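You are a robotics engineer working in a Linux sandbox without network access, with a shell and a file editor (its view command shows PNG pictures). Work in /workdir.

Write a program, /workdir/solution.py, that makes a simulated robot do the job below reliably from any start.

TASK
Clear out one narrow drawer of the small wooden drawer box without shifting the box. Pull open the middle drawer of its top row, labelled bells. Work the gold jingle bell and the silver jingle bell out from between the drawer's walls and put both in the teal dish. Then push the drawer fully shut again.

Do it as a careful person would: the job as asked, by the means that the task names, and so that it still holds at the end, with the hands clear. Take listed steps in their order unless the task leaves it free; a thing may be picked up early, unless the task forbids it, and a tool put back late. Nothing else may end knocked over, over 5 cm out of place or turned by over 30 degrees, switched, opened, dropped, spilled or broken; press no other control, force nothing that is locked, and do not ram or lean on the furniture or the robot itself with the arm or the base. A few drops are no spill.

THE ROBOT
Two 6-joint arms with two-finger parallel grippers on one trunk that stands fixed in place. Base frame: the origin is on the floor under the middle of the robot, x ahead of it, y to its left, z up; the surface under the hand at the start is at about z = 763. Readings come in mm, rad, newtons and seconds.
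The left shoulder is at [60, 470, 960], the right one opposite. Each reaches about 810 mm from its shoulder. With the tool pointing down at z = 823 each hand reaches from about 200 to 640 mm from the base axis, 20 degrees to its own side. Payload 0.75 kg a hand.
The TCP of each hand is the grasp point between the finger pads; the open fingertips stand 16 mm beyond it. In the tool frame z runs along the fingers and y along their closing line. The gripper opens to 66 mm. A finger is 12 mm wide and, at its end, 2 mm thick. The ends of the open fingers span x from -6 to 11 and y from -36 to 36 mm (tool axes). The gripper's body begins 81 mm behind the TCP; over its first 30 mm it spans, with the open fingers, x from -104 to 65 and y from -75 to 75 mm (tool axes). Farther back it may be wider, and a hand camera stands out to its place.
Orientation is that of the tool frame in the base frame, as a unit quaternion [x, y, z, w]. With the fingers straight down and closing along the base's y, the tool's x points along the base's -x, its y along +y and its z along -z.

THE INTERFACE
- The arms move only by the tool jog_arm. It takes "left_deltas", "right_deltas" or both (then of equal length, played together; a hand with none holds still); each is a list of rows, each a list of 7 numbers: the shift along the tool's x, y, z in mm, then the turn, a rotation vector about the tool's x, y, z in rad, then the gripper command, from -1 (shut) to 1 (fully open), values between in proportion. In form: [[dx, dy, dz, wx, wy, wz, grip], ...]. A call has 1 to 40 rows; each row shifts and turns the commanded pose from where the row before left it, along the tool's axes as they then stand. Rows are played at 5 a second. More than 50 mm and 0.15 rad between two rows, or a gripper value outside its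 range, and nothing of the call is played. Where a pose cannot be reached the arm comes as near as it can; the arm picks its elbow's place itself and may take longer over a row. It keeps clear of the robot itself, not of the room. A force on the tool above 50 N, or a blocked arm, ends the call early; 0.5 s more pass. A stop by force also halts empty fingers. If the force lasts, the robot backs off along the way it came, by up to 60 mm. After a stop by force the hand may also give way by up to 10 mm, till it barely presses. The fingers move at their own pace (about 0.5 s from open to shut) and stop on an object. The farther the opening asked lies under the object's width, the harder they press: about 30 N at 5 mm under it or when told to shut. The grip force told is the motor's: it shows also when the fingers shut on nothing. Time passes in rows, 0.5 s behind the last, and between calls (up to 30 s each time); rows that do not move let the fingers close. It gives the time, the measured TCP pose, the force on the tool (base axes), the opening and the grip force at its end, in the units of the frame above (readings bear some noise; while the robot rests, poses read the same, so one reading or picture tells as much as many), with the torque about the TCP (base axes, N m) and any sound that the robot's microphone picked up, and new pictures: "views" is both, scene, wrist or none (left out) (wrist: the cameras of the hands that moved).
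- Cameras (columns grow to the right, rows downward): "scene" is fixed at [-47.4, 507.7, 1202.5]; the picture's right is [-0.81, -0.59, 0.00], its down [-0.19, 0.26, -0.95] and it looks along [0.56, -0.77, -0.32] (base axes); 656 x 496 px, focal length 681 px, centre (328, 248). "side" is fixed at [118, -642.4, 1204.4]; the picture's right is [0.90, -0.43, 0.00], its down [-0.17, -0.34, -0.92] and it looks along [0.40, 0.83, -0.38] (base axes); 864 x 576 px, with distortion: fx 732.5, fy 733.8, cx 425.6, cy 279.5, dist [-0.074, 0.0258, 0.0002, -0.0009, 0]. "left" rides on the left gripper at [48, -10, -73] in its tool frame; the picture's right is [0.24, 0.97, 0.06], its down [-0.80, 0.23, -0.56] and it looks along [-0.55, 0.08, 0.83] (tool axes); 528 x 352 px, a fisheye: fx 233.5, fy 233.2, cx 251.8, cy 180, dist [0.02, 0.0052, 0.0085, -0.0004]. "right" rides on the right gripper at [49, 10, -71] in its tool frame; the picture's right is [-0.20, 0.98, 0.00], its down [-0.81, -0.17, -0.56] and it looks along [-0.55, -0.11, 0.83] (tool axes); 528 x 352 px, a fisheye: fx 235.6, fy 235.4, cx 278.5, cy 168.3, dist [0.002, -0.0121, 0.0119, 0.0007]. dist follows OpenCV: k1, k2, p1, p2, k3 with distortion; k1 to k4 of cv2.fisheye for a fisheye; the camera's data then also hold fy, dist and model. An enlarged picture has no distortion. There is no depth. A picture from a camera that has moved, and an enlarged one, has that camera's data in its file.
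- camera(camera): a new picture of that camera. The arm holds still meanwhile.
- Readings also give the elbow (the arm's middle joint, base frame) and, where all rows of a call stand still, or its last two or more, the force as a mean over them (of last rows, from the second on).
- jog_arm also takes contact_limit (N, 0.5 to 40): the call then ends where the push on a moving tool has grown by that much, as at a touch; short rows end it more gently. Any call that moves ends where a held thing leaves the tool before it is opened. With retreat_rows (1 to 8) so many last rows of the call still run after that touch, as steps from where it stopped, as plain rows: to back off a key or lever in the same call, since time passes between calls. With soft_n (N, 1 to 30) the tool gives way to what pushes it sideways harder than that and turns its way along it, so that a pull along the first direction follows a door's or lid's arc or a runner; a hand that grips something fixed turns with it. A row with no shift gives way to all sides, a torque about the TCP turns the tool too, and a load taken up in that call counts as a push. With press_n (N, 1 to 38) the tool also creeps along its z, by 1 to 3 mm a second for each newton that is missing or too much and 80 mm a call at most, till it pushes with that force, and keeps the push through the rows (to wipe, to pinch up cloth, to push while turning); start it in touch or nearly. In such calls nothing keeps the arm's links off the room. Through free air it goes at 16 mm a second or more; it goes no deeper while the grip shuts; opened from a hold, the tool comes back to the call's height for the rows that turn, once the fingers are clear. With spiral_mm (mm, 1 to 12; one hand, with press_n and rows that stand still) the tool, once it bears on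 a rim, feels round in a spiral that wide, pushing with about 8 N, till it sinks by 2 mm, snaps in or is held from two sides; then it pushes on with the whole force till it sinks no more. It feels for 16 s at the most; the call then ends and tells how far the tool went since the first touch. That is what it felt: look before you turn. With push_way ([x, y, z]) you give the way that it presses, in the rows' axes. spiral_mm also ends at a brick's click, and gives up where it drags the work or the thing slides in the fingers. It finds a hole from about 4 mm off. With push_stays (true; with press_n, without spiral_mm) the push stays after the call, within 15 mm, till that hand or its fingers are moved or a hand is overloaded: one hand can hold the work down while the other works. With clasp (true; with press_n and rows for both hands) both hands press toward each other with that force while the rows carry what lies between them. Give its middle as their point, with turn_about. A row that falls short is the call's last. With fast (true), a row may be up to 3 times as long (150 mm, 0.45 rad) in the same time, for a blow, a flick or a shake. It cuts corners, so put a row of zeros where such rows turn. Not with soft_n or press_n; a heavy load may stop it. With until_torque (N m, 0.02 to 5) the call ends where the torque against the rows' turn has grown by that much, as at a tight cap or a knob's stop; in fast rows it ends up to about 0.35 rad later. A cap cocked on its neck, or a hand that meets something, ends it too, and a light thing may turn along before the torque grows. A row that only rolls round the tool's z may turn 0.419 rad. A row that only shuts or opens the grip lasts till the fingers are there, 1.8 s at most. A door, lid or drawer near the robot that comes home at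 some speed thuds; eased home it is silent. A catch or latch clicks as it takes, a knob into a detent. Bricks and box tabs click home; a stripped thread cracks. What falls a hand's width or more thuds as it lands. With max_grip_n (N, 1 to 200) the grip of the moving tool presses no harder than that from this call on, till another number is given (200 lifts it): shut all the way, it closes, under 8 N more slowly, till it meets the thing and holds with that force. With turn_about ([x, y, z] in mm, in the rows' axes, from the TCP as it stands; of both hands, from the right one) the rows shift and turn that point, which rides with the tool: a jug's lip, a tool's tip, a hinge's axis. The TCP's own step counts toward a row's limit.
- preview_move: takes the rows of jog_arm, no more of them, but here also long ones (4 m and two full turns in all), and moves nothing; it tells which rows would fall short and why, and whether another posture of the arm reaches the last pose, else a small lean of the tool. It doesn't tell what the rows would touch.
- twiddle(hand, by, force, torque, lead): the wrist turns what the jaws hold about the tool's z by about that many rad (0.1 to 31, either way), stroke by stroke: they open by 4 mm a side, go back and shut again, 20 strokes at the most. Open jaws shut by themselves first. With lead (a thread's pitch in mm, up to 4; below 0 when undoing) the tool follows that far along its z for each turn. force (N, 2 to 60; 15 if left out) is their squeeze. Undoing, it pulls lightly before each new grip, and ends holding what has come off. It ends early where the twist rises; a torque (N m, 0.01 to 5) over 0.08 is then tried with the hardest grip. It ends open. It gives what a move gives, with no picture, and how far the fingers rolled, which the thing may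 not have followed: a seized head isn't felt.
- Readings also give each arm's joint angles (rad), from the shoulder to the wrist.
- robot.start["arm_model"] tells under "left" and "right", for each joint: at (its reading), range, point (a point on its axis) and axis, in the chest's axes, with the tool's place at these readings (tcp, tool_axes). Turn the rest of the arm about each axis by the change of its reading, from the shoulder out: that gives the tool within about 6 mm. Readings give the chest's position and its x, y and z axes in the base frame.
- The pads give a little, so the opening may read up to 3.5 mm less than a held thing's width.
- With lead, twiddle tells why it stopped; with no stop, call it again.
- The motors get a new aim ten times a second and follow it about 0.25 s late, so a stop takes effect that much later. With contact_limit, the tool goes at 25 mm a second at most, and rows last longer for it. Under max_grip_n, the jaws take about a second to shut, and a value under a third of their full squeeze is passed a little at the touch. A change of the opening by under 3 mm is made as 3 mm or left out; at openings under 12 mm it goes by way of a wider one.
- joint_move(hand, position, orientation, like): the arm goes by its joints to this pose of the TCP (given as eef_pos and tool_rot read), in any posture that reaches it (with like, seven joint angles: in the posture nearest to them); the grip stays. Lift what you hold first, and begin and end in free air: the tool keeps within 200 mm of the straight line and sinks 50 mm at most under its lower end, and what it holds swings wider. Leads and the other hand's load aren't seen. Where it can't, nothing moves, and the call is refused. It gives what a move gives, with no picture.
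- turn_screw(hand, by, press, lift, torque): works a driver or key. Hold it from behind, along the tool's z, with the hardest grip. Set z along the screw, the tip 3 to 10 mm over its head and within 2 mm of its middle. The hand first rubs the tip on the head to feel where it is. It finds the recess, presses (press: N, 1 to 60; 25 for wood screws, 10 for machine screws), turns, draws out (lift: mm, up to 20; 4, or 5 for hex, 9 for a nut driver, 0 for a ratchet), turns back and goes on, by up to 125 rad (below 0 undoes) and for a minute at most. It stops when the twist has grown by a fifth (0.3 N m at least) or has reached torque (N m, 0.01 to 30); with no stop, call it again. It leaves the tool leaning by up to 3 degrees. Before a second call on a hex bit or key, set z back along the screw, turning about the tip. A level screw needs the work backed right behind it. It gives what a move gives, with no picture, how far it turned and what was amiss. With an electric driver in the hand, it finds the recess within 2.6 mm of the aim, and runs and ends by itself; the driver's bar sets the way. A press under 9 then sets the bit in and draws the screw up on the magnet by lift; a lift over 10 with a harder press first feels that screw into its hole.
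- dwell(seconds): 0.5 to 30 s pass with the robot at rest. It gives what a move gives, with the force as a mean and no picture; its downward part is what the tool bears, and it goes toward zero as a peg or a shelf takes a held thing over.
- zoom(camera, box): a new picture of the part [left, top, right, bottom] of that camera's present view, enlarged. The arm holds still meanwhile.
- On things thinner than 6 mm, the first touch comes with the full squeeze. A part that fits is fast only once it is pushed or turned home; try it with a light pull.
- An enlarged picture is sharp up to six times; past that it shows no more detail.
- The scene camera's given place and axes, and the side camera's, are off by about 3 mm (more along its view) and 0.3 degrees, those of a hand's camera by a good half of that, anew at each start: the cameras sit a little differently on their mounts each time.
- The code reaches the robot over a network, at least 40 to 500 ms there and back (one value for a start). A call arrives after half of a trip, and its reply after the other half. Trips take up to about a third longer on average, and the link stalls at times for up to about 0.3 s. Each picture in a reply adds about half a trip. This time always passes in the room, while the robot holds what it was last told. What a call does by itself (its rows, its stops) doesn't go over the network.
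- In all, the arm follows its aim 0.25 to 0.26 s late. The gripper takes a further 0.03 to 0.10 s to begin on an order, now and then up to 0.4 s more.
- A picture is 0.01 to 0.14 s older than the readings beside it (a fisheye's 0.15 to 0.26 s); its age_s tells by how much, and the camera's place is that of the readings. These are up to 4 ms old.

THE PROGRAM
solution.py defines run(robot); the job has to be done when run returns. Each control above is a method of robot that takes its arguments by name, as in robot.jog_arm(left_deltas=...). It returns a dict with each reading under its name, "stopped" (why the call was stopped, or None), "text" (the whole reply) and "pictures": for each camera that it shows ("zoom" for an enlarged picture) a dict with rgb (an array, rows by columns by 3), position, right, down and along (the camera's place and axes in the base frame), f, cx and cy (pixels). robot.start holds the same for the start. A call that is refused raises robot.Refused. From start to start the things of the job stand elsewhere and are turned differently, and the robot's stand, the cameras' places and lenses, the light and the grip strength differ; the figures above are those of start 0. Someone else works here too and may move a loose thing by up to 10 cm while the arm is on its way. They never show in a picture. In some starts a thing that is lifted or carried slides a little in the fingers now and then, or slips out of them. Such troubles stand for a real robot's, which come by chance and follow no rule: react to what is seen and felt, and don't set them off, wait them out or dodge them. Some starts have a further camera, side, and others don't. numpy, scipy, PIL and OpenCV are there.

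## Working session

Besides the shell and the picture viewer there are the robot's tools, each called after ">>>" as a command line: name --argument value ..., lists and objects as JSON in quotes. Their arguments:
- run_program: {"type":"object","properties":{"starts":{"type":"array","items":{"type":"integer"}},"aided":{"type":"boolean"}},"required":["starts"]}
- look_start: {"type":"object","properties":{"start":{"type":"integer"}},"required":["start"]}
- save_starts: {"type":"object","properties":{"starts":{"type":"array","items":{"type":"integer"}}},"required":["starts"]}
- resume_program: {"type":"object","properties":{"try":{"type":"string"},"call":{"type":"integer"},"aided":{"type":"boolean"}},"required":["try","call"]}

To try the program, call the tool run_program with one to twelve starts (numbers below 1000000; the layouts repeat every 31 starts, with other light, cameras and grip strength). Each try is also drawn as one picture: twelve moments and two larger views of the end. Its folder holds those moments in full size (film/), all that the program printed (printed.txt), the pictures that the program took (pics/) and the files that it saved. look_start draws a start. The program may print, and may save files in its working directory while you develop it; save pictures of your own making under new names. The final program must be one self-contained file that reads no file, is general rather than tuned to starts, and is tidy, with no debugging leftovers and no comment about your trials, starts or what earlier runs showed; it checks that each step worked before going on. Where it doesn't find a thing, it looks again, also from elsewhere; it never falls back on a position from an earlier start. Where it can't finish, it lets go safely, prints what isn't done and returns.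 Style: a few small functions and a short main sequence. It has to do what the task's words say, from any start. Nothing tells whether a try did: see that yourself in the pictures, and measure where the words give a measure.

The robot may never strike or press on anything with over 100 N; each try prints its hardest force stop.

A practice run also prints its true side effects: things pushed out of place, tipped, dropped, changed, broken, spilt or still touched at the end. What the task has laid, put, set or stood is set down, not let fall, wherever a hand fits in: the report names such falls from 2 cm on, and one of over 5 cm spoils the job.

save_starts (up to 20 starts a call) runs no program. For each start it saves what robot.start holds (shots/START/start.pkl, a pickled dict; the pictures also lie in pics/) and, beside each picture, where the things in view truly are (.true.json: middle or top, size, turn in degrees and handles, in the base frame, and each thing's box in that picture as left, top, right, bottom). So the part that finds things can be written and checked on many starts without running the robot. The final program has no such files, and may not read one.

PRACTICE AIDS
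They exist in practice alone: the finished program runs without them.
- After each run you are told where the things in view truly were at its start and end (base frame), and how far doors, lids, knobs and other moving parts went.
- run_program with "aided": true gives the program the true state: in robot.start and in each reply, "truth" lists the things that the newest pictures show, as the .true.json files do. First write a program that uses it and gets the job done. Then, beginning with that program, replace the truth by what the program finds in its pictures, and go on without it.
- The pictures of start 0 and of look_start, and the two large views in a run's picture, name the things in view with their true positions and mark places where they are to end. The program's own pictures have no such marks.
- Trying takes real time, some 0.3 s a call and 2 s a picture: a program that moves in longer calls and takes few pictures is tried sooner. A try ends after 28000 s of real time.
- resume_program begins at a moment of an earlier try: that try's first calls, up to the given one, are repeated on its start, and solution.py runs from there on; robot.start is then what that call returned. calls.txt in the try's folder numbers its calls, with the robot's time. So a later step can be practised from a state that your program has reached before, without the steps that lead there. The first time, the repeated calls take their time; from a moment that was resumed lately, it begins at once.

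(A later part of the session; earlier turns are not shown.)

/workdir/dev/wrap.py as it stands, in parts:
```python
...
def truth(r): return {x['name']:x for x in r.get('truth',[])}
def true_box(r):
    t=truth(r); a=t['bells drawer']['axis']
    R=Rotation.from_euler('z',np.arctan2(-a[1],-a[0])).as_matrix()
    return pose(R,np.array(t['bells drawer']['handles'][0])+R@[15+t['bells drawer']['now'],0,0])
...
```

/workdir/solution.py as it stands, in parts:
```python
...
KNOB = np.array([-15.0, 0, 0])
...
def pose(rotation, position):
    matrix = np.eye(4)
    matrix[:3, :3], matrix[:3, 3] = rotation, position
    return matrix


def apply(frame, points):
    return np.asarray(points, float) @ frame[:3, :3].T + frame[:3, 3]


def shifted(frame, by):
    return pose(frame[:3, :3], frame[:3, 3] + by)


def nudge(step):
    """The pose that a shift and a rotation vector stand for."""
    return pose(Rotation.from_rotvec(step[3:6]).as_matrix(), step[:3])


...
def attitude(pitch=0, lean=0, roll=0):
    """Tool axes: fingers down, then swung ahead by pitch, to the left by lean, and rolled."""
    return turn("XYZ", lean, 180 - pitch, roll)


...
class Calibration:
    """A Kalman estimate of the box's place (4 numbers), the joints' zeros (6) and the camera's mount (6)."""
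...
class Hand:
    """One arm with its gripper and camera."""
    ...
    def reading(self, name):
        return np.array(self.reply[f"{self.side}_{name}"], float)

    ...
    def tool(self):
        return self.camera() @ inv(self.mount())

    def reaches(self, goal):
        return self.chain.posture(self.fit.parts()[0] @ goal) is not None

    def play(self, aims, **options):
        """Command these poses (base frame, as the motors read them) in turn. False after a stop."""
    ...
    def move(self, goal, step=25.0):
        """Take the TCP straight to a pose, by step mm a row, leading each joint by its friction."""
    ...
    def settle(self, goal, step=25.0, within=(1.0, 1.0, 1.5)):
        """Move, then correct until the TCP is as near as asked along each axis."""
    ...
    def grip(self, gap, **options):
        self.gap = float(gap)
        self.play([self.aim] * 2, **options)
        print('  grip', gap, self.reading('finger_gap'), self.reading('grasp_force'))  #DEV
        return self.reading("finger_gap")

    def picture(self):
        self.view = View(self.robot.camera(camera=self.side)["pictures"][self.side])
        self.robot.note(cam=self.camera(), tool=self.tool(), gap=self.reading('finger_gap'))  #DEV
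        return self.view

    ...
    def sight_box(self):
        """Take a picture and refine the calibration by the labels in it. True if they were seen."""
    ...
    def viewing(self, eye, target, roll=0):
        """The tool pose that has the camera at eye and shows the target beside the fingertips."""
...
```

```bash
cd /workdir && cat src/d_arm.py dev/wrap.py dev/m1.py; cat cat.py; ls runs
```

```text
# ---------------------------------------------------------------- the arm

class Chain:
    """The arm's kinematics in the base frame."""

    def __init__(self, start, side):
        model, chest = start["arm_model"][side], pose(np.array(start["chest axes"]).T, start["chest position"])
        self.moving = np.ptp(model["range"], axis=1) > 0
        self.limits = (np.array(model["range"])[self.moving] + [0.08, -0.08]).T
        self.home = np.array(model["at"])[self.moving]
        self.points = apply(chest, model["point"])[self.moving]
        self.axes = unit(np.array(model["axis"])[self.moving] @ chest[:3, :3].T)
        self.tool = chest @ pose(Rotation.from_matrix(np.array(model["tool_axes"]).T).as_matrix(), model["tcp"])
        self.shoulder = self.points[1]

    def links(self, joints):
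        turns = Rotation.from_rotvec(self.axes * (joints - self.home)[:, None]).as_matrix()
        return list(itertools.accumulate((pose(r, p - r @ p) for r, p in zip(turns, self.points)), np.matmul))

    def forward(self, joints):
        return self.links(joints)[-1] @ self.tool

    def solve(self, goal, joints):
        """Joint angles for a tool pose, found from the given ones, and the remaining miss."""
        for _ in range(60):
            links = self.links(joints)
            tool = links[-1] @ self.tool
            twist = Rotation.from_matrix(goal[:3, :3] @ tool[:3, :3].T).as_rotvec()
            miss = np.r_[goal[:3, 3] - tool[:3, 3], HAND_LENGTH * twist]
            if norm(miss) < 0.02:
                break
            axes = np.array([link[:3, :3] @ axis for link, axis in zip(links, self.axes)])
            levers = tool[:3, 3] - [apply(link, point) for link, point in zip(links, self.points)]
            effect = np.hstack([np.cross(axes, levers), HAND_LENGTH * axes])
            step = np.linalg.solve(effect @ effect.T + 25 * np.eye(6), effect @ miss)
            joints = np.clip(joints + step * min(1, 0.3 / abs(step).max()), *self.limits)
        return joints, norm(miss)

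    def posture(self, goal):
        """Joint angles for a tool pose with the wrist bent downward, or None if it is out of reach."""
        if norm(apply(goal, [0, 0, -HAND_LENGTH]) - self.shoulder) < ARM_REACH + 6:
            for roll in (0, 2, -2):
                joints, miss = self.solve(goal, np.r_[self.home[:5], roll])
                if miss < 0.1 and joints[4] > 0.25 and abs(joints[3]) < 2:
                    return joints
        return None


class Calibration:
    """A Kalman estimate of the box's place (4 numbers), the joints' zeros (6) and the camera's mount (6)."""

    def __init__(self, chain, told_mount, box):
        self.chain, self.told_mount = chain, told_mount
        self.state = np.r_[box[:3, 3], np.arctan2(box[1, 0], box[0, 0]), np.zeros(12)]
        self.cov = np.diag(np.r_[40, 40, 40, 0.2, 0.025, 0.01, 0.015, [0.05] * 3, 2.5, 2.5, 5, [0.003] * 3] ** 2)

    def parts(self, state=None):
        state = self.state if state is None else state
        return nudge(np.r_[state[:3], 0, 0, state[3]]), state[4:10], self.told_mount @ nudge(state[10:])

    def camera(self, joints, state=None):
        box, zeros, mount = self.parts(state)
        return inv(box) @ self.chain.forward(joints + zeros) @ mount

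    def loosen_box(self, mm):
        self.cov[:4, :4] += np.diag([mm, mm, 0, mm / 150]) ** 2

    def weigh(self, errors):
        """The state and covariance after a measurement, and how surprising it was."""
        spread = np.linalg.cholesky(self.cov)
        fit = least_squares(lambda z: np.r_[z, errors(self.state + spread @ z)], np.zeros(16), method="lm")
        return self.state + spread @ fit.x, spread @ inv(fit.jac.T @ fit.jac) @ spread.T, 2 * fit.cost

    def add_box(self, joints, seen, cov):
        """Take in the box's pose as the camera saw it, unless that contradicts what is known."""
        whiten = inv(np.linalg.cholesky(cov + np.diag([0.4] * 3 + [0.002] * 3) ** 2))
        state, cov, surprise = self.weigh(lambda s: whiten @ between(inv(seen), self.camera(joints, s)))
        if surprise < 40:
            self.state, self.cov = state, cov
        self.surprise = surprise  #DEV
        return surprise < 40

    def add_fingertips(self, view):
        def tip(state):
            return view.pixels(apply(inv(self.parts(state)[2]), [12, 0, -2]))

        shift = fingertip_shift(view, self.parts()[2])
        if shift is not None:
            seen = tip(self.state) + shift
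            self.state, self.cov, _ = self.weigh(lambda s: (tip(s) - seen) / [0.7, 2.0])


class Hand:
    """One arm with its gripper and camera."""

    def __init__(self, robot, side):
        self.robot, self.side, self.reply = robot, side, robot.start
        self.chain = Chain(robot.start, side)
        self.aim, self.gap = self.told(), FULL_GAP
        self.view = View(robot.start["pictures"][side])
        self.fit = Calibration(self.chain, inv(self.aim) @ self.view.told, np.eye(4))
        # Friction: how far (rad) each joint's command has to lead when it goes down or up. Adapted on the way.
        self.lead = np.array([[-3, -26, -7, -2, -6, -4], [2, 8, 8, 4, 0, 2]]) / 1000

    def reading(self, name):
        return np.array(self.reply[f"{self.side}_{name}"], float)

    def told(self):
        return pose(Rotation.from_quat(self.reading("tool_rot")).as_matrix(), self.reading("eef_pos"))

    def joints(self):
        return self.chain.solve(self.told(), self.reading("joint angles")[self.chain.moving])[0]

    def camera(self):
        return self.fit.camera(self.joints())

    def mount(self):
        return self.fit.parts()[2]

    def tool(self):
        return self.camera() @ inv(self.mount())

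    def reaches(self, goal):
        return self.chain.posture(self.fit.parts()[0] @ goal) is not None

    def play(self, aims, **options):
        """Command these poses (base frame, as the motors read them) in turn. False after a stop."""
        rows = []
        for aim in aims:
            change = between(self.aim, aim)
            count = int(max(norm(change[:3]) / 48, norm(change[3:]) / 0.145)) + 1
            for following in [self.aim @ nudge(change * (i + 1) / count) for i in range(count)]:
                rows.append([*between(self.aim, following).tolist(), 2 * self.gap / FULL_GAP - 1])
                self.aim = following
        for first in range(0, len(rows), 40):
            self.reply = self.robot.jog_arm(**{f"{self.side}_deltas": rows[first:first + 40]}, **options)
            if self.reply["stopped"]:
                print('STOP', self.reply["stopped"])  #DEV
                self.aim = self.told()
                return False
        return True

    def move(self, goal, step=25.0):
        """Take the TCP straight to a pose, by step mm a row, leading each joint by its friction."""
        box, zeros, _ = self.fit.parts()
        goal, first = box @ goal, self.joints() + zeros
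        last, origin = self.chain.posture(goal), self.chain.forward(first)[:3, 3]
        if last is None:
            raise Unfinished(f"the {self.side} hand does not reach far enough")
        count = int(max(norm(goal[:3, 3] - origin) / step, abs(last - first).max() / 0.12)) + 1
        joints, lead, way, aims = first, self.lead.mean(0), np.zeros(6), []
        for share in np.arange(1, count + 1) / count:
            blend = first + share * (last - first)
            target = pose(self.chain.forward(blend)[:3, :3], origin + share * (goal[:3, 3] - origin))
            following = self.chain.solve(target, blend)[0]
            way = np.where(abs(following - joints) * count > 0.0015, np.sign(following - joints), way)
            joints, lead = following, np.select([way < 0, way > 0], self.lead, lead)
            aims.append(self.chain.forward(joints - zeros + lead))
        arrived = self.play(aims + aims[-1:])
        reached = self.joints() + zeros
        learnt = 0.4 * np.clip(last - reached, -0.006, 0.006) * (way * (reached - first) > 0.005) * arrived
        self.lead += learnt * [way < 0, way > 0]
        print('  move', (inv(box) @ goal)[:3, 3], 'err', (self.tool() - inv(box) @ goal)[:3, 3], 'F', self.reading('ft_force'), 'gap', self.reading('finger_gap'), 't', self.reply['t'])  #DEV
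        self.robot.note(goal=inv(box) @ goal, tool=self.tool(), way=way, q=last, lead=lead, reached=reached, first=first, step=step)  #DEV
        return arrived

    def settle(self, goal, step=25.0, within=(1.0, 1.0, 1.5)):
        """Move, then correct until the TCP is as near as asked along each axis."""
        for _ in range(4):
            if not self.move(goal, step):
                return False
            if np.all(abs(self.tool()[:3, 3] - goal[:3, 3]) < within):
                break
        return True

    def grip(self, gap, **options):
        self.gap = float(gap)
        self.play([self.aim] * 2, **options)
        print('  grip', gap, self.reading('finger_gap'), self.reading('grasp_force'))  #DEV
        return self.reading("finger_gap")

    def picture(self):
        self.view = View(self.robot.camera(camera=self.side)["pictures"][self.side])
        self.robot.note(cam=self.camera(), tool=self.tool(), gap=self.reading('finger_gap'))  #DEV
        return self.view

    def close_up(self, points):
        """An enlarged picture that takes in these points."""
        pixels = self.view.pixels(apply(inv(self.camera()), points))
        size = np.array(self.view.rgb.shape[1::-1])
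        low = np.clip(pixels.min(0), 0, size - 40)
        high = np.clip(pixels.max(0), low + 40, size)
        reply = self.robot.zoom(camera=self.side, box=[int(v) for v in (*low, *high)])
        self.robot.note(cam=self.camera(), tool=self.tool(), gap=self.reading('finger_gap'))  #DEV
        return View(reply["pictures"]["zoom"])

    def sight_box(self):
        """Take a picture and refine the calibration by the labels in it. True if they were seen."""
        view, expected = self.picture(), inv(self.camera())
        guesses = [expected]
        found, shown = find_labels(view, [expected[:3, :3]])
        if shown.sum() >= 5:
            guesses.append(found)
        elif found is not None:
            slip = np.round(between(found, expected)[1:3] / PITCH) * PITCH
            guesses.append(found @ pose(np.eye(3), [0, *slip]))
        agreeing, box, cov = max((fit_labels(view, guess) for guess in guesses), key=lambda fit: fit[0])
        before = self.tool()  #DEV
        taken = agreeing >= 40 and self.fit.add_box(self.joints(), box, cov)
        if agreeing >= 70 and not taken:
            self.fit.loosen_box(50)
            taken = self.fit.add_box(self.joints(), box, cov)
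        if self.reading("finger_gap") < 0.5:
            self.fit.add_fingertips(view)
        print('  sight', agreeing, taken, 'chi %.0f' % getattr(self.fit, 'surprise', 0), 'jump', (self.tool() - before)[:3, 3], 'box', self.fit.state[:3], 'zeros', self.fit.state[4:10] * 1000, 'mount', self.fit.state[10:13])  #DEV
        self.robot.note(cam=self.camera(), tool=self.tool(), seen=box, agreeing=agreeing)  #DEV
        return taken

    def viewing(self, eye, target, roll=0):
        """The tool pose that has the camera at eye and shows the target beside the fingertips."""
        way = unit(np.subtract(target, eye))
        lean, pitch = np.degrees([np.arcsin(way[1]), np.arctan2(way[0], -way[2])])
        axes = turn("YX", -pitch, lean) @ turn("YZY", 180, roll, 10)
        return pose(axes, eye - axes @ self.mount()[:3, 3])




import pickle, contextlib, traceback
np.set_printoptions(suppress=True,precision=1,linewidth=250)
class Log:
    def __init__(s, robot):
        s.r=robot; s.log=[('start',{},robot.start)]; s.start=robot.start; s.Refused=robot.Refused
    def __getattr__(s,n):
        def f(**k):
            out=getattr(s.r,n)(**k); s.log.append((n,k,out))
            for key in out:
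                if 'sound' in key or 'hear' in key: print('SOUND',key,out[key])
            return out
        return f
    def note(s,**k): s.log[-1][1].update(k)
def truth(r): return {x['name']:x for x in r.get('truth',[])}
def true_box(r):
    t=truth(r); a=t['bells drawer']['axis']
    R=Rotation.from_euler('z',np.arctan2(-a[1],-a[0])).as_matrix()
    return pose(R,np.array(t['bells drawer']['handles'][0])+R@[15+t['bells drawer']['now'],0,0])
def rep(robot):
    r=robot.log[-1][2]
    if 'truth' not in r: return
    B=inv(true_box(robot.start))
    print('   TRUTH #%d'%(len(robot.log)-1),*[f"{x['name'][:9]} {apply(B,x['centre'])} {x.get('now',x.get('tilt'))}" for x in r['truth'] if 'bell' in x['name'] or 'box' in x['name'] or 'dish' in x['name']])
def run(robot):
    robot=Log(robot)
    with open('out.txt','w') as f, contextlib.redirect_stdout(f):
        try: main(robot)
        except Exception: traceback.print_exc(file=f)
    pickle.dump(robot.log,open('log.pkl','wb'))
def main(robot):
    B=true_box(robot.start)
    side='left' if B[1,3]>0 else 'right'; sg=1 if side=='left' else -1
    h=Hand(robot,side); o=Hand(robot,'right' if side=='left' else 'left')
    o.move(pose(attitude(),[280,-sg*420,1050]))
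    h.fit=Calibration(h.chain,h.fit.told_mount,B@nudge([10,-10,5,0,0,.05]))
    h.gap=0
    for eye,roll in (([-220,0,130],0),([-180,-sg*60,130],-sg*30),([-140,sg*20,180],-sg*50),([-170,sg*80,130],-sg*20),([-210,sg*60,70],sg*30),([-200,0,70],0)):
        G=h.viewing(eye,[0,0,-8],roll)
        if h.reaches(G): h.move(G); h.sight_box()
        else: print('unreachable',eye)
    R=attitude(50); G=pose(R,KNOB-R@[3,0,8]); h.gap=36
    h.move(shifted(G,[-45,0,15])); h.sight_box()
    h.settle(shifted(G,[-15,0,3]),8); h.sight_box()
    h.settle(G,4,(1.5,0.5,1.5)); h.sight_box(); rep(robot)
    h.grip(0); rep(robot)
    for x in (12,50,91):
        h.move(shifted(G,[-x,0,0]),2.5); rep(robot)
    h.picture(); rep(robot)
    h.grip(40)
    h.move(shifted(G,[-115,0,20]),8)
    h.gap=66
    h.move(shifted(G,[-115,0,100])); h.sight_box()
    floor=[[x,y,z] for x in (-90,0) for y in (-42,42) for z in (-15,10)]
    for eye,tg,roll in (([-190,sg*10,170],[-50,0,0],0),([-130,sg*10,170],[-40,0,0],-sg*30),([-85,sg*20,150],[-40,0,-10],-sg*60),([-50,sg*30,140],[-45,0,-10],-sg*90),([-50,0,140],[-45,0,-10],-sg*130)):
        G=h.viewing(eye,tg,roll)
        if h.reaches(G): h.move(G); h.sight_box(); h.close_up(floor); rep(robot)
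        else: print('unreachable',eye)
import sys, cv2, numpy as np, os
# cat.py out cols height files...
out,cols,H=sys.argv[1],int(sys.argv[2]),int(sys.argv[3])
ims=[]
for f in sys.argv[4:]:
    im=cv2.imread(f); im=cv2.resize(im,(int(im.shape[1]*H/im.shape[0]),H),interpolation=cv2.INTER_AREA if H<im.shape[0] else cv2.INTER_CUBIC)
    cv2.putText(im,os.path.basename(f)[:-4],(3,14),0,0.5,(0,0,255),1); ims.append(im)
rows=[np.hstack(ims[i:i+cols]) for i in range(0,len(ims),cols)]
W=max(r.shape[1] for r in rows)
cv2.imwrite(out,np.vstack([np.pad(r,((0,0),(0,W-r.shape[1]),(0,0))) for r in rows]))
003_start0
004_start2
005_start2
006_start16
006_start2
006_start5
006_start9
007_start17
007_start20
007_start26
007_start5
```

```bash
cd /workdir && cat runs/007_start17/out.txt | cut -c1-230; ls runs/007_start17 runs/007_start17/pics; cat runs/007_start17/printed.txt | head
```

```text
  move [ 280. -420. 1050.] err [-2.  -1.7  1.2] F [11.9  4.3  3.5] gap 66.0 t 4.5
  move [-137.7   12.5  116.7] err [-1.  -1.3 -2.1] F [1.1 3.  6.2] gap 0.0 t 8.4
  sight 126 True chi 1 jump [ 16.7 -27.1   0.9] box [481.8 794.9 844. ] zeros [  5.2   1.1   2.7 -28.2   7.6  -0. ] mount [-0.  -1.1 -0.2]
  move [-113.1  -13.6  107.4] err [-0.7  0.4  0.8] F [ 7.6 13.2 -2.7] gap 0.0 t 11.0
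  sight 109 True chi 1 jump [-0.9 -0.2  0. ] box [482.4 791.9 841.3] zeros [  4.9   3.    8.1 -25.   11.9 -15.4] mount [ 0.  -1.3  0.6]
  move [-83.7  47.1 124.4] err [ 0.1 -1.1 -3.7] F [-10.2 -15.9  -4.5] gap 0.0 t 13.5
  sight 77 True chi 3 jump [-2.1  0.7 -0.2] box [483.  788.8 841.9] zeros [  4.1   3.2   5.7 -27.   22.5 -23.4] mount [ 0.2 -1.3  0.4]
  move [-91.3  75.7 101.2] err [ 0.3  0.4 -2. ] F [ -7.6 -20.   -0.7] gap 0.0 t 16.2
  sight 130 True chi 2 jump [ 0.1 -0.5  0.6] box [483.2 790.  841.7] zeros [  4.5   0.9   7.6 -27.7  19.2 -18.6] mount [ 0.2 -1.4  1.4]
  move [-131.5   34.9   78.1] err [ 0.2 -0.4 -3.3] F [ 4.4 14.1 -6.8] gap 0.0 t 20.1
  sight 136 True chi 1 jump [ 0.3 -0.1 -0.1] box [482.9 790.  841.5] zeros [  4.7   0.7   8.2 -28.4  18.3 -17.2] mount [ 0.2 -1.5  1.3]
  move [-118.1   12.4   73.8] err [ 0.9 -0.5 -0.6] F [ 3.6 14.5 -7.4] gap 0.0 t 23.0
  sight 139 True chi 0 jump [ 0.1  0.  -0.1] box [482.9 790.  841.5] zeros [  4.8   0.6   8.3 -28.5  18.2 -17.2] mount [ 0.2 -1.5  1.3]
  move [-64.2   0.   22.4] err [ 1.1 -0.8  0.7] F [ -9.1 -10.5   3.3] gap 36.0 t 24.9
  sight 98 True chi 1 jump [ 0.2  0.  -0. ] box [482.5 790.5 841.9] zeros [  3.7   0.6   7.4 -28.8  18.8 -16.7] mount [ 0.1 -1.4  1.2]
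  move [-34.2   0.   10.4] err [ 0.6 -1.3 -0.3] F [ -9.5 -10.1   3.7] gap 36.0 t 27.1
  move [-34.2   0.   10.4] err [ 0.8 -0.8  1. ] F [ 1.4 -1.4 -0.2] gap 36.0 t 28.3
  sight 93 True chi 1 jump [ 0.1 -0.   0. ] box [482.4 790.7 842.2] zeros [  3.5   0.2   6.9 -29.   19.  -16. ] mount [ 0.1 -1.4  1.2]
  move [-19.2   0.    7.4] err [-0.4 -0.4 -0.8] F [-10.2  -9.8   3.9] gap 36.0 t 30.4
  sight 89 True chi 2 jump [-0.  0.  0.] box [482.5 790.8 842.3] zeros [  3.4  -0.1   6.8 -29.   19.1 -15.4] mount [ 0.1 -1.4  1.3]
   TRUTH #20 bells dra [58.4 -0.1  0. ] 0.0 sorting d [-105.3 -179.1  -72. ] 0 small dra [ 68.6   0.8 -20. ] 0
  grip 0 15.1 31.7
   TRUTH #21 bells dra [58.5  0.9  0. ] -0.0 sorting d [-105.3 -179.1  -72. ] 0 small dra [ 68.6   0.8 -20. ] 0
  move [-31.2   0.    7.4] err [ 4.  -1.9 -0.5] F [15.7 13.5 -9.5] gap 15.1 t 34.0
   TRUTH #22 bells dra [50.3 -1.2  0. ] 0.7 sorting d [-105.3 -179.1  -72. ] 0 small dra [ 61.3  -1.4 -20. ] 0
  move [-69.2   0.    7.4] err [ 2.9 -4.3 -0.4] F [15.8 12.3 -8.7] gap 15.1 t 38.4
   TRUTH #23 bells dra [11.7 -4.   0. ] 0.9 sorting d [-105.3 -179.1  -72. ] 0 small dra [ 22.8  -4.2 -20. ] 0
  move [-110.2    0.     7.4] err [ 2.5 -3.  -0. ] F [ 12.2  11.1 -10.4] gap 15.1 t 42.9
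   TRUTH #24 bells dra [-29.4  -2.4   0. ] 1.1 sorting d [-111.8 -183.4  -72. ] 0 small dra [-18.3  -2.7 -20. ] 0
   TRUTH #25 bells dra [-29.4  -2.4   0. ] 1.1 sorting d [-111.8 -183.4  -72. ] 0 small dra [-18.3  -2.7 -20. ] 0
  grip 40 40.1 0.0
  move [-134.2    0.    27.4] err [-1.3  2.3  0.6] F [ 7.8 11.2 -8.9] gap 40.1 t 46.2
  move [-134.2    0.   107.4] err [-1.2 -0.5  1. ] F [ -0.7  -0.8 -10.3] gap 66.0 t 48.0
  sight 98 True chi 3 jump [86.9  3.2 -0.1] box [396.5 777.3 842.8] zeros [  3.6  -1.2   7.4 -29.   19.1 -14.8] mount [ 0.1 -1.4  1.3]
  move [-116.3   19.   132.9] err [-1.6  0.5  0.6] F [ 0.1 -0.5 -9.7] gap 66.0 t 50.7
  sight 119 True chi 1 jump [-0.2 -0.1 -0. ] box [396.6 777.4 842.8] zeros [  3.3  -1.4   7.5 -28.9  19.3 -15.1] mount [ 0.1 -1.4  1.3]
   TRUTH #32 bells dra [-29.4  -2.4   0. ] 1.1 sorting d [-111.8 -183.4  -72. ] 0 small dra [-19.3  -2.5 -20. ] 0
  move [-74.3  33.4 113.2] err [-2.2  0.4 -1. ] F [ -7.8 -13.5  -2.9] gap 66.0 t 53.7
  sight 110 True chi 1 jump [-0.   0.1 -0. ] box [396.6 777.2 842.9] zeros [  3.3  -1.5   7.6 -29.1  19.3 -15.1] mount [ 0.2 -1.4  1.3]
   TRUTH #35 bells dra [-29.4  -2.4   0. ] 1.1 sorting d [-111.8 -183.4  -72. ] 0 small dra [-19.3  -2.5 -20. ] 0
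  move [-58.   45.8  75.9] err [-0.2  0.8 -1.2] F [ -9.4 -15.1  -3.2] gap 66.0 t 56.5
  sight 76 True chi 1 jump [ 0.1 -0.1 -0. ] box [396.6 777.3 842.9] zeros [  3.3  -1.6   7.5 -28.8  19.2 -15.3] mount [ 0.2 -1.4  1.3]
   TRUTH #38 bells dra [-29.4  -2.4   0. ] 1.1 jingle be [-62.   11.3  -5. ] 0 sorting d [-111.8 -183.4  -72. ] 0 small dra [-19.3  -2.5 -20. ] 0
  move [-59.6  47.9  59.5] err [-0.1  0.7 -0.2] F [-11.1 -17.5  -2.4] gap 66.0 t 59.3
  sight 33 False chi 1 jump [0. 0. 0.] box [396.6 777.3 842.9] zeros [  3.3  -1.6   7.5 -28.8  19.2 -15.3] mount [ 0.2 -1.4  1.3]
   TRUTH #41 bells dra [-29.4  -2.4   0. ] 1.1 jingle be [-62.   11.3  -5. ] 0 sorting d [-111.8 -183.4  -72. ] 0 small dra [-19.3  -2.5 -20. ] 0
  move [-78.3  17.6  64. ] err [ 0.1 -0.4 -1.5] F [ 9.3 15.1 -1.6] gap 66.0 t 62.1
  sight 49 True chi 2 jump [0.1 0.1 0. ] box [396.6 777.2 842.9] zeros [  3.4  -1.7   7.5 -29.   19.1 -15.3] mount [ 0.2 -1.4  1.2]
   TRUTH #44 bells dra [-29.4  -2.4   0. ] 1.1 jingle be [-62.   11.3  -5. ] 0 sorting d [-111.8 -183.4  -72. ] 0 small dra [-19.3  -2.5 -20. ] 0
runs/007_start17:
calls.txt
film
film.png
log.pkl
out.txt
pics
printed.txt
solution.py

runs/007_start17/pics:
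000_left.json
000_left.png
000_right.json
000_right.png
000_scene.json
000_scene.png
000_side.json
000_side.png
004_left.json
004_left.png
006_left.json
006_left.png
009_left.json
009_left.png
011_left.json
011_left.png
014_left.json
014_left.png
016_left.json
016_left.png
018_left.json
018_left.png
022_left.json
022_left.png
025_left.json
025_left.png
031_left.json
031_left.png
036_left.json
036_left.png
039_left.json
039_left.png
040_zoom.json
040_zoom.png
042_left.json
042_left.png
043_zoom.json
043_zoom.png
046_left.json
046_left.png
047_zoom.json
047_zoom.png
049_left.json
049_left.png
050_zoom.json
050_zoom.png
053_left.json
053_left.png
054_zoom.json
054_zoom.png
```

```bash
cd /workdir && cat runs/007_start26/out.txt | cut -c1-200 | sed -n 12,45p; cat summ.py
```

```text
  move [-112.6   -9.2   78.7] err [-0.2  0.4  0.3] F [ -9.1 -18.9   2.4] gap 0.0 t 23.5
  sight 129 True chi 2 jump [-0.1  0.   0.1] box [588.9 -40.9 844.2] zeros [-27.4   5.   -1.  -58.   28.4  50.3] mount [0.3 0.  2.5]
  move [-64.2   0.   22.4] err [-1.6  1.2 -1.2] F [-13.4 -18.7   2.7] gap 36.0 t 26.2
  sight 108 True chi 2 jump [ 0.1  0.2 -0. ] box [587.9 -40.  844.4] zeros [-25.3   4.2  -0.3 -58.   28.1  50.1] mount [0.3 0.  2.5]
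  move [-34.2  -0.   10.4] err [0.7 0.  0.1] F [-15.  -20.    2.5] gap 36.0 t 29.1
  sight 104 True chi 1 jump [-0.  -0.   0.1] box [587.7 -39.6 844.2] zeros [-24.7   4.4  -0.2 -57.8  27.8  49.9] mount [0.3 0.  2.7]
  move [-19.2  -0.    7.4] err [ 1.2 -0.2 -0.9] F [-12.1 -16.2   2.2] gap 36.0 t 32.0
  sight 100 True chi 1 jump [ 0. -0. -0.] box [587.7 -39.7 843.9] zeros [-24.9   5.   -0.3 -57.8  27.9  50.4] mount [0.3 0.1 2.6]
   TRUTH #19 bells dra [59.1 -0.3  0. ] 0.0 sorting d [-102.8 -166.6  -71. ] 0 small dra [ 69.1   0.2 -21. ] 0
  grip 0 14.8 32.8
   TRUTH #20 bells dra [59.1 -0.3  0. ] 0.0 sorting d [-102.8 -166.6  -71. ] 0 small dra [ 69.1  -0.8 -21. ] 0
  move [-31.2   0.    7.4] err [ 1.3 -0.1 -0.7] F [19.4 23.6 -4.8] gap 14.8 t 36.6
   TRUTH #21 bells dra [47.1 -0.9  0. ] 11.9 sorting d [-102.8 -166.6  -71. ] 0 small dra [ 69.1  -0.8 -21. ] 0
  move [-69.2   0.    7.4] err [ 3.5 -0.3 -0.7] F [16.8 20.2 -5.9] gap 14.8 t 41.1
   TRUTH #22 bells dra [12.1 -0.6  0. ] 47.1 sorting d [-102.8 -166.6  -71. ] 0 small dra [ 68.1  -0.8 -21. ] 0
  move [-110.2   -0.     7.4] err [ 4.8 -0.6 -0.5] F [12.8 16.2 -5.7] gap 14.8 t 45.9
   TRUTH #23 bells dra [-28.   -0.6   0. ] 86.5 sorting d [-102.8 -166.6  -71. ] 0 small dra [ 68.1  -0.8 -21. ] 0
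   TRUTH #24 bells dra [-28.   -0.6   0. ] 86.5 sorting d [-102.8 -166.6  -71. ] 0 small dra [ 68.1  -0.8 -21. ] 0
  grip 40 40.0 0.0
  move [-134.2    0.    27.4] err [-1.   0.  -4.2] F [10.4 18.4 -6.5] gap 40.0 t 50.5
  move [-134.2    0.   107.4] err [ 1.  -2.1 -0.6] F [-0.1 -0.3 -8.6] gap 65.9 t 52.5
  sight 99 True chi 7 jump [ 0.1  0.1 -0. ] box [586.6 -38.3 843.9] zeros [-22.3   5.2  -0.3 -58.3  27.4  50.6] mount [0.3 0.1 2.6]
  move [-109.7  -15.7  134.8] err [ 0.5 -0.   2.3] F [-2.6 -1.7 -7.4] gap 65.9 t 55.4
  sight 95 True chi 16 jump [0.4 0.2 0.1] box [584.6 -36.  843. ] zeros [-18.5   6.2   0.4 -58.   25.4  50.6] mount [0.3 0.1 2.4]
   TRUTH #31 bells dra [-28.   -0.6   0. ] 86.6 jingle be [-50.5  28.3  -6. ] 0 sorting d [-102.8 -166.6  -71. ] 0 jingle be [-25.8  -4.5  -6. ] 0 small dra [ 68.1  -0.8 -21. ] 0
  move [-66.5 -33.7 113.7] err [0.6 1.6 1.6] F [-20.1 -19.9  -6.5] gap 65.9 t 59.1
  sight 89 True chi 3 jump [ 0.2  0.  -0. ] box [584.  -35.5 843. ] zeros [-17.7   6.1   0.7 -58.   25.   50.2] mount [0.3 0.1 2.3]
   TRUTH #34 bells dra [-28.   -0.6   0. ] 86.6 jingle be [-50.5  28.3  -6. ] 0 sorting d [-102.8 -166.6  -71. ] 0 jingle be [-25.8  -4.5  -6. ] 0 small dra [ 68.1  -0.8 -21. ] 0
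  move [-51.2 -49.5  73.9] err [-0.3 -0.   0.5] F [3.  3.9 5.7] gap 65.9 t 63.4
  sight 37 False chi 3 jump [0. 0. 0.] box [584.  -35.5 843. ] zeros [-17.7   6.1   0.7 -58.   25.   50.2] mount [0.3 0.1 2.3]
   TRUTH #37 bells dra [-28.   -0.6   0. ] 86.6 jingle be [-50.5  28.3  -6. ] 0 sorting d [-102.8 -166.6  -71. ] 0 jingle be [-25.8  -4.5  -6. ] 0 small dra [ 68.1  -0.8 -21. ] 0
  move [-56.4 -53.7  55.2] err [-1.3 -1.  -0.7] F [1.2 1.5 4.3] gap 65.9 t 67.8
  sight 16 False chi 3 jump [0. 0. 0.] box [584.  -35.5 843. ] zeros [-17.7   6.1   0.7 -58.   25.   50.2] mount [0.3 0.1 2.3]
   TRUTH #40 bells dra [-28.   -0.6   0. ] 86.6 jingle be [-50.5  28.3  -6. ] 0 sorting d [-102.8 -166.6  -71. ] 0 jingle be [-25.8  -4.5  -6. ] 0 small dra [ 68.1  -0.8 -21. ] 0
import pickle, json, glob, os, numpy as np
for s in sorted(int(x) for x in os.listdir('shots')):
    d=pickle.load(open(f'shots/{s}/start.pkl','rb'))
    th={}
    for f in glob.glob(f'shots/{s}/pics/*.true.json'):
        for t in json.load(open(f))['things']: th[t['name']]=t
    b=th.get('small drawer box'); dr=th.get('bells drawer'); di=th.get('sorting dish')
    print(s, list(d['pictures']), 'box',b['centre'],b['size'],b['yaw'],'knob',dr['handles'],dr['now'],dr['shut_open'],'dish',di and di['centre'],di and di['size'])
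    print('     ', d['pictures']['scene']['position'], d['pictures']['scene']['rgb'].shape, d['pictures']['left']['rgb'].shape, d['left_eef_pos'], d['right_eef_pos'], [ (n,t.get('now')) for n,t in th.items() if t.get('now')], [n for n in th if 'drawer' not in n and 'dish' not in n])
```

View /workdir/runs/007_start17/film.png

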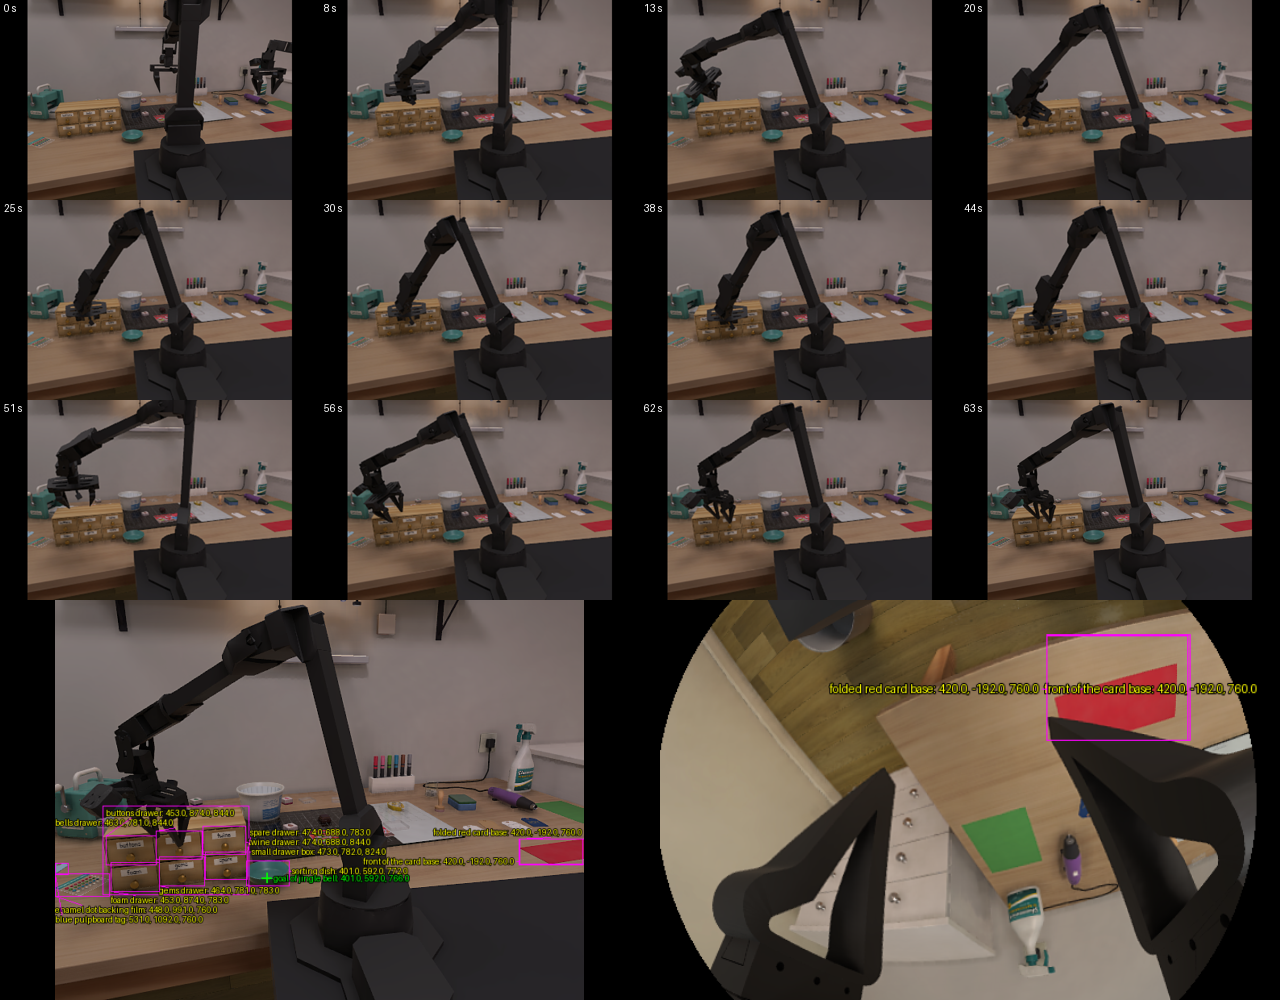

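View /workdir/runs/007_start20/film.png

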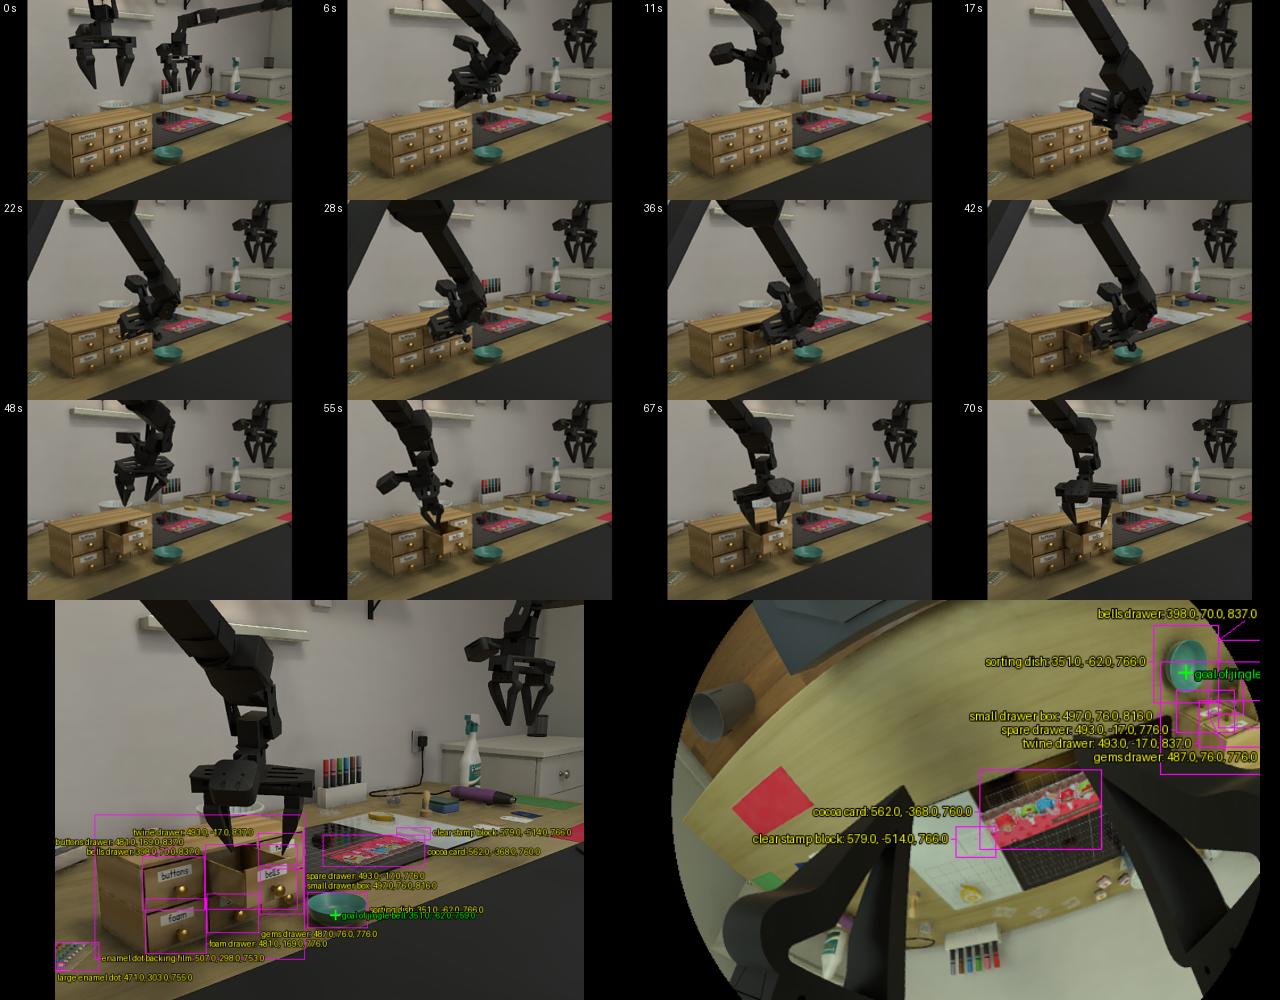

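```bash
cd /workdir && cat > dev/m2.py <<'EOF'
def st(robot):
    r=robot.log[-1][2]; t=truth(r); B=inv(true_box(robot.start))
    return 'box %s slide %s tilt %s'%(apply(B,t['small drawer box']['centre']),t['bells drawer']['now'],t['small drawer box'].get('tilt'))
def main(robot):
    B=true_box(robot.start)
    side='left' if B[1,3]>0 else 'right'; sg=1 if side=='left' else -1
    h=Hand(robot,side); o=Hand(robot,'right' if side=='left' else 'left')
    o.move(pose(attitude(),[280,-sg*420,1050]))
    h.fit=Calibration(h.chain,h.fit.told_mount,B@nudge([10,-10,5,0,0,.05]))
    h.gap=0
    for eye,roll in (([-220,0,130],0),([-180,-sg*60,130],-sg*30),([-170,sg*80,130],-sg*20),([-210,sg*60,70],sg*30),([-200,0,70],0)):
        G=h.viewing(eye,[0,0,-8],roll)
        if h.reaches(G): h.move(G); h.sight_box()
    R=attitude(50); G=pose(R,KNOB-R@[3,0,8]); h.gap=36
    h.move(shifted(G,[-45,0,15]))
    h.settle(shifted(G,[-15,0,3]),8); h.sight_box()
    h.settle(G,4,(1.5,0.5,1.5)); h.sight_box()
    lead=h.lead.copy()
    def go(x,z=0):
        h.move(shifted(G,[x,0,z]),2.5); h.lead=lead.copy(); h.play([h.aim]*5)
        return B[:3,:3].T@h.reading('ft_force'), (h.tool()-G)[:3,3]
    xs=(-12,-30,-18,0)
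    free=[go(x) for x in xs]
    h.settle(G,4,(1.5,0.5,1.5)); h.grip(0)
    for x,f in zip(xs,free):
        F,p=go(x); print('##',x,'dF',F-f[0],'dp',p-f[1],st(robot))
    F,p=go(12); print('## push box','dF',F-free[3][0],'dp',p-free[3][1]-[12,0,0],st(robot))
    G=shifted(G,[p[0],0,0])
    F,p=go(0,-14); print('## down','F',F,'p',p,st(robot))
    for x in (-12,-30,-50,-70,-88):
        F,p=go(x,-14); print('## down',x,'dF',F-free[1][0],'p',p,st(robot))
    h.picture()
    for x in (-70,-50,-30,-12,0):
        F,p=go(x,-14); print('## down',x,'dF',F-free[3][0],'p',p,st(robot))
    go(0); h.grip(40)
EOF
cat > build.sh <<'EOF'
#!/bin/bash
cd /workdir; cat src/*.py dev/wrap.py dev/$1.py > solution.py
EOF
chmod +x build.sh; ./build.sh m2
```

```text
(no output)
```

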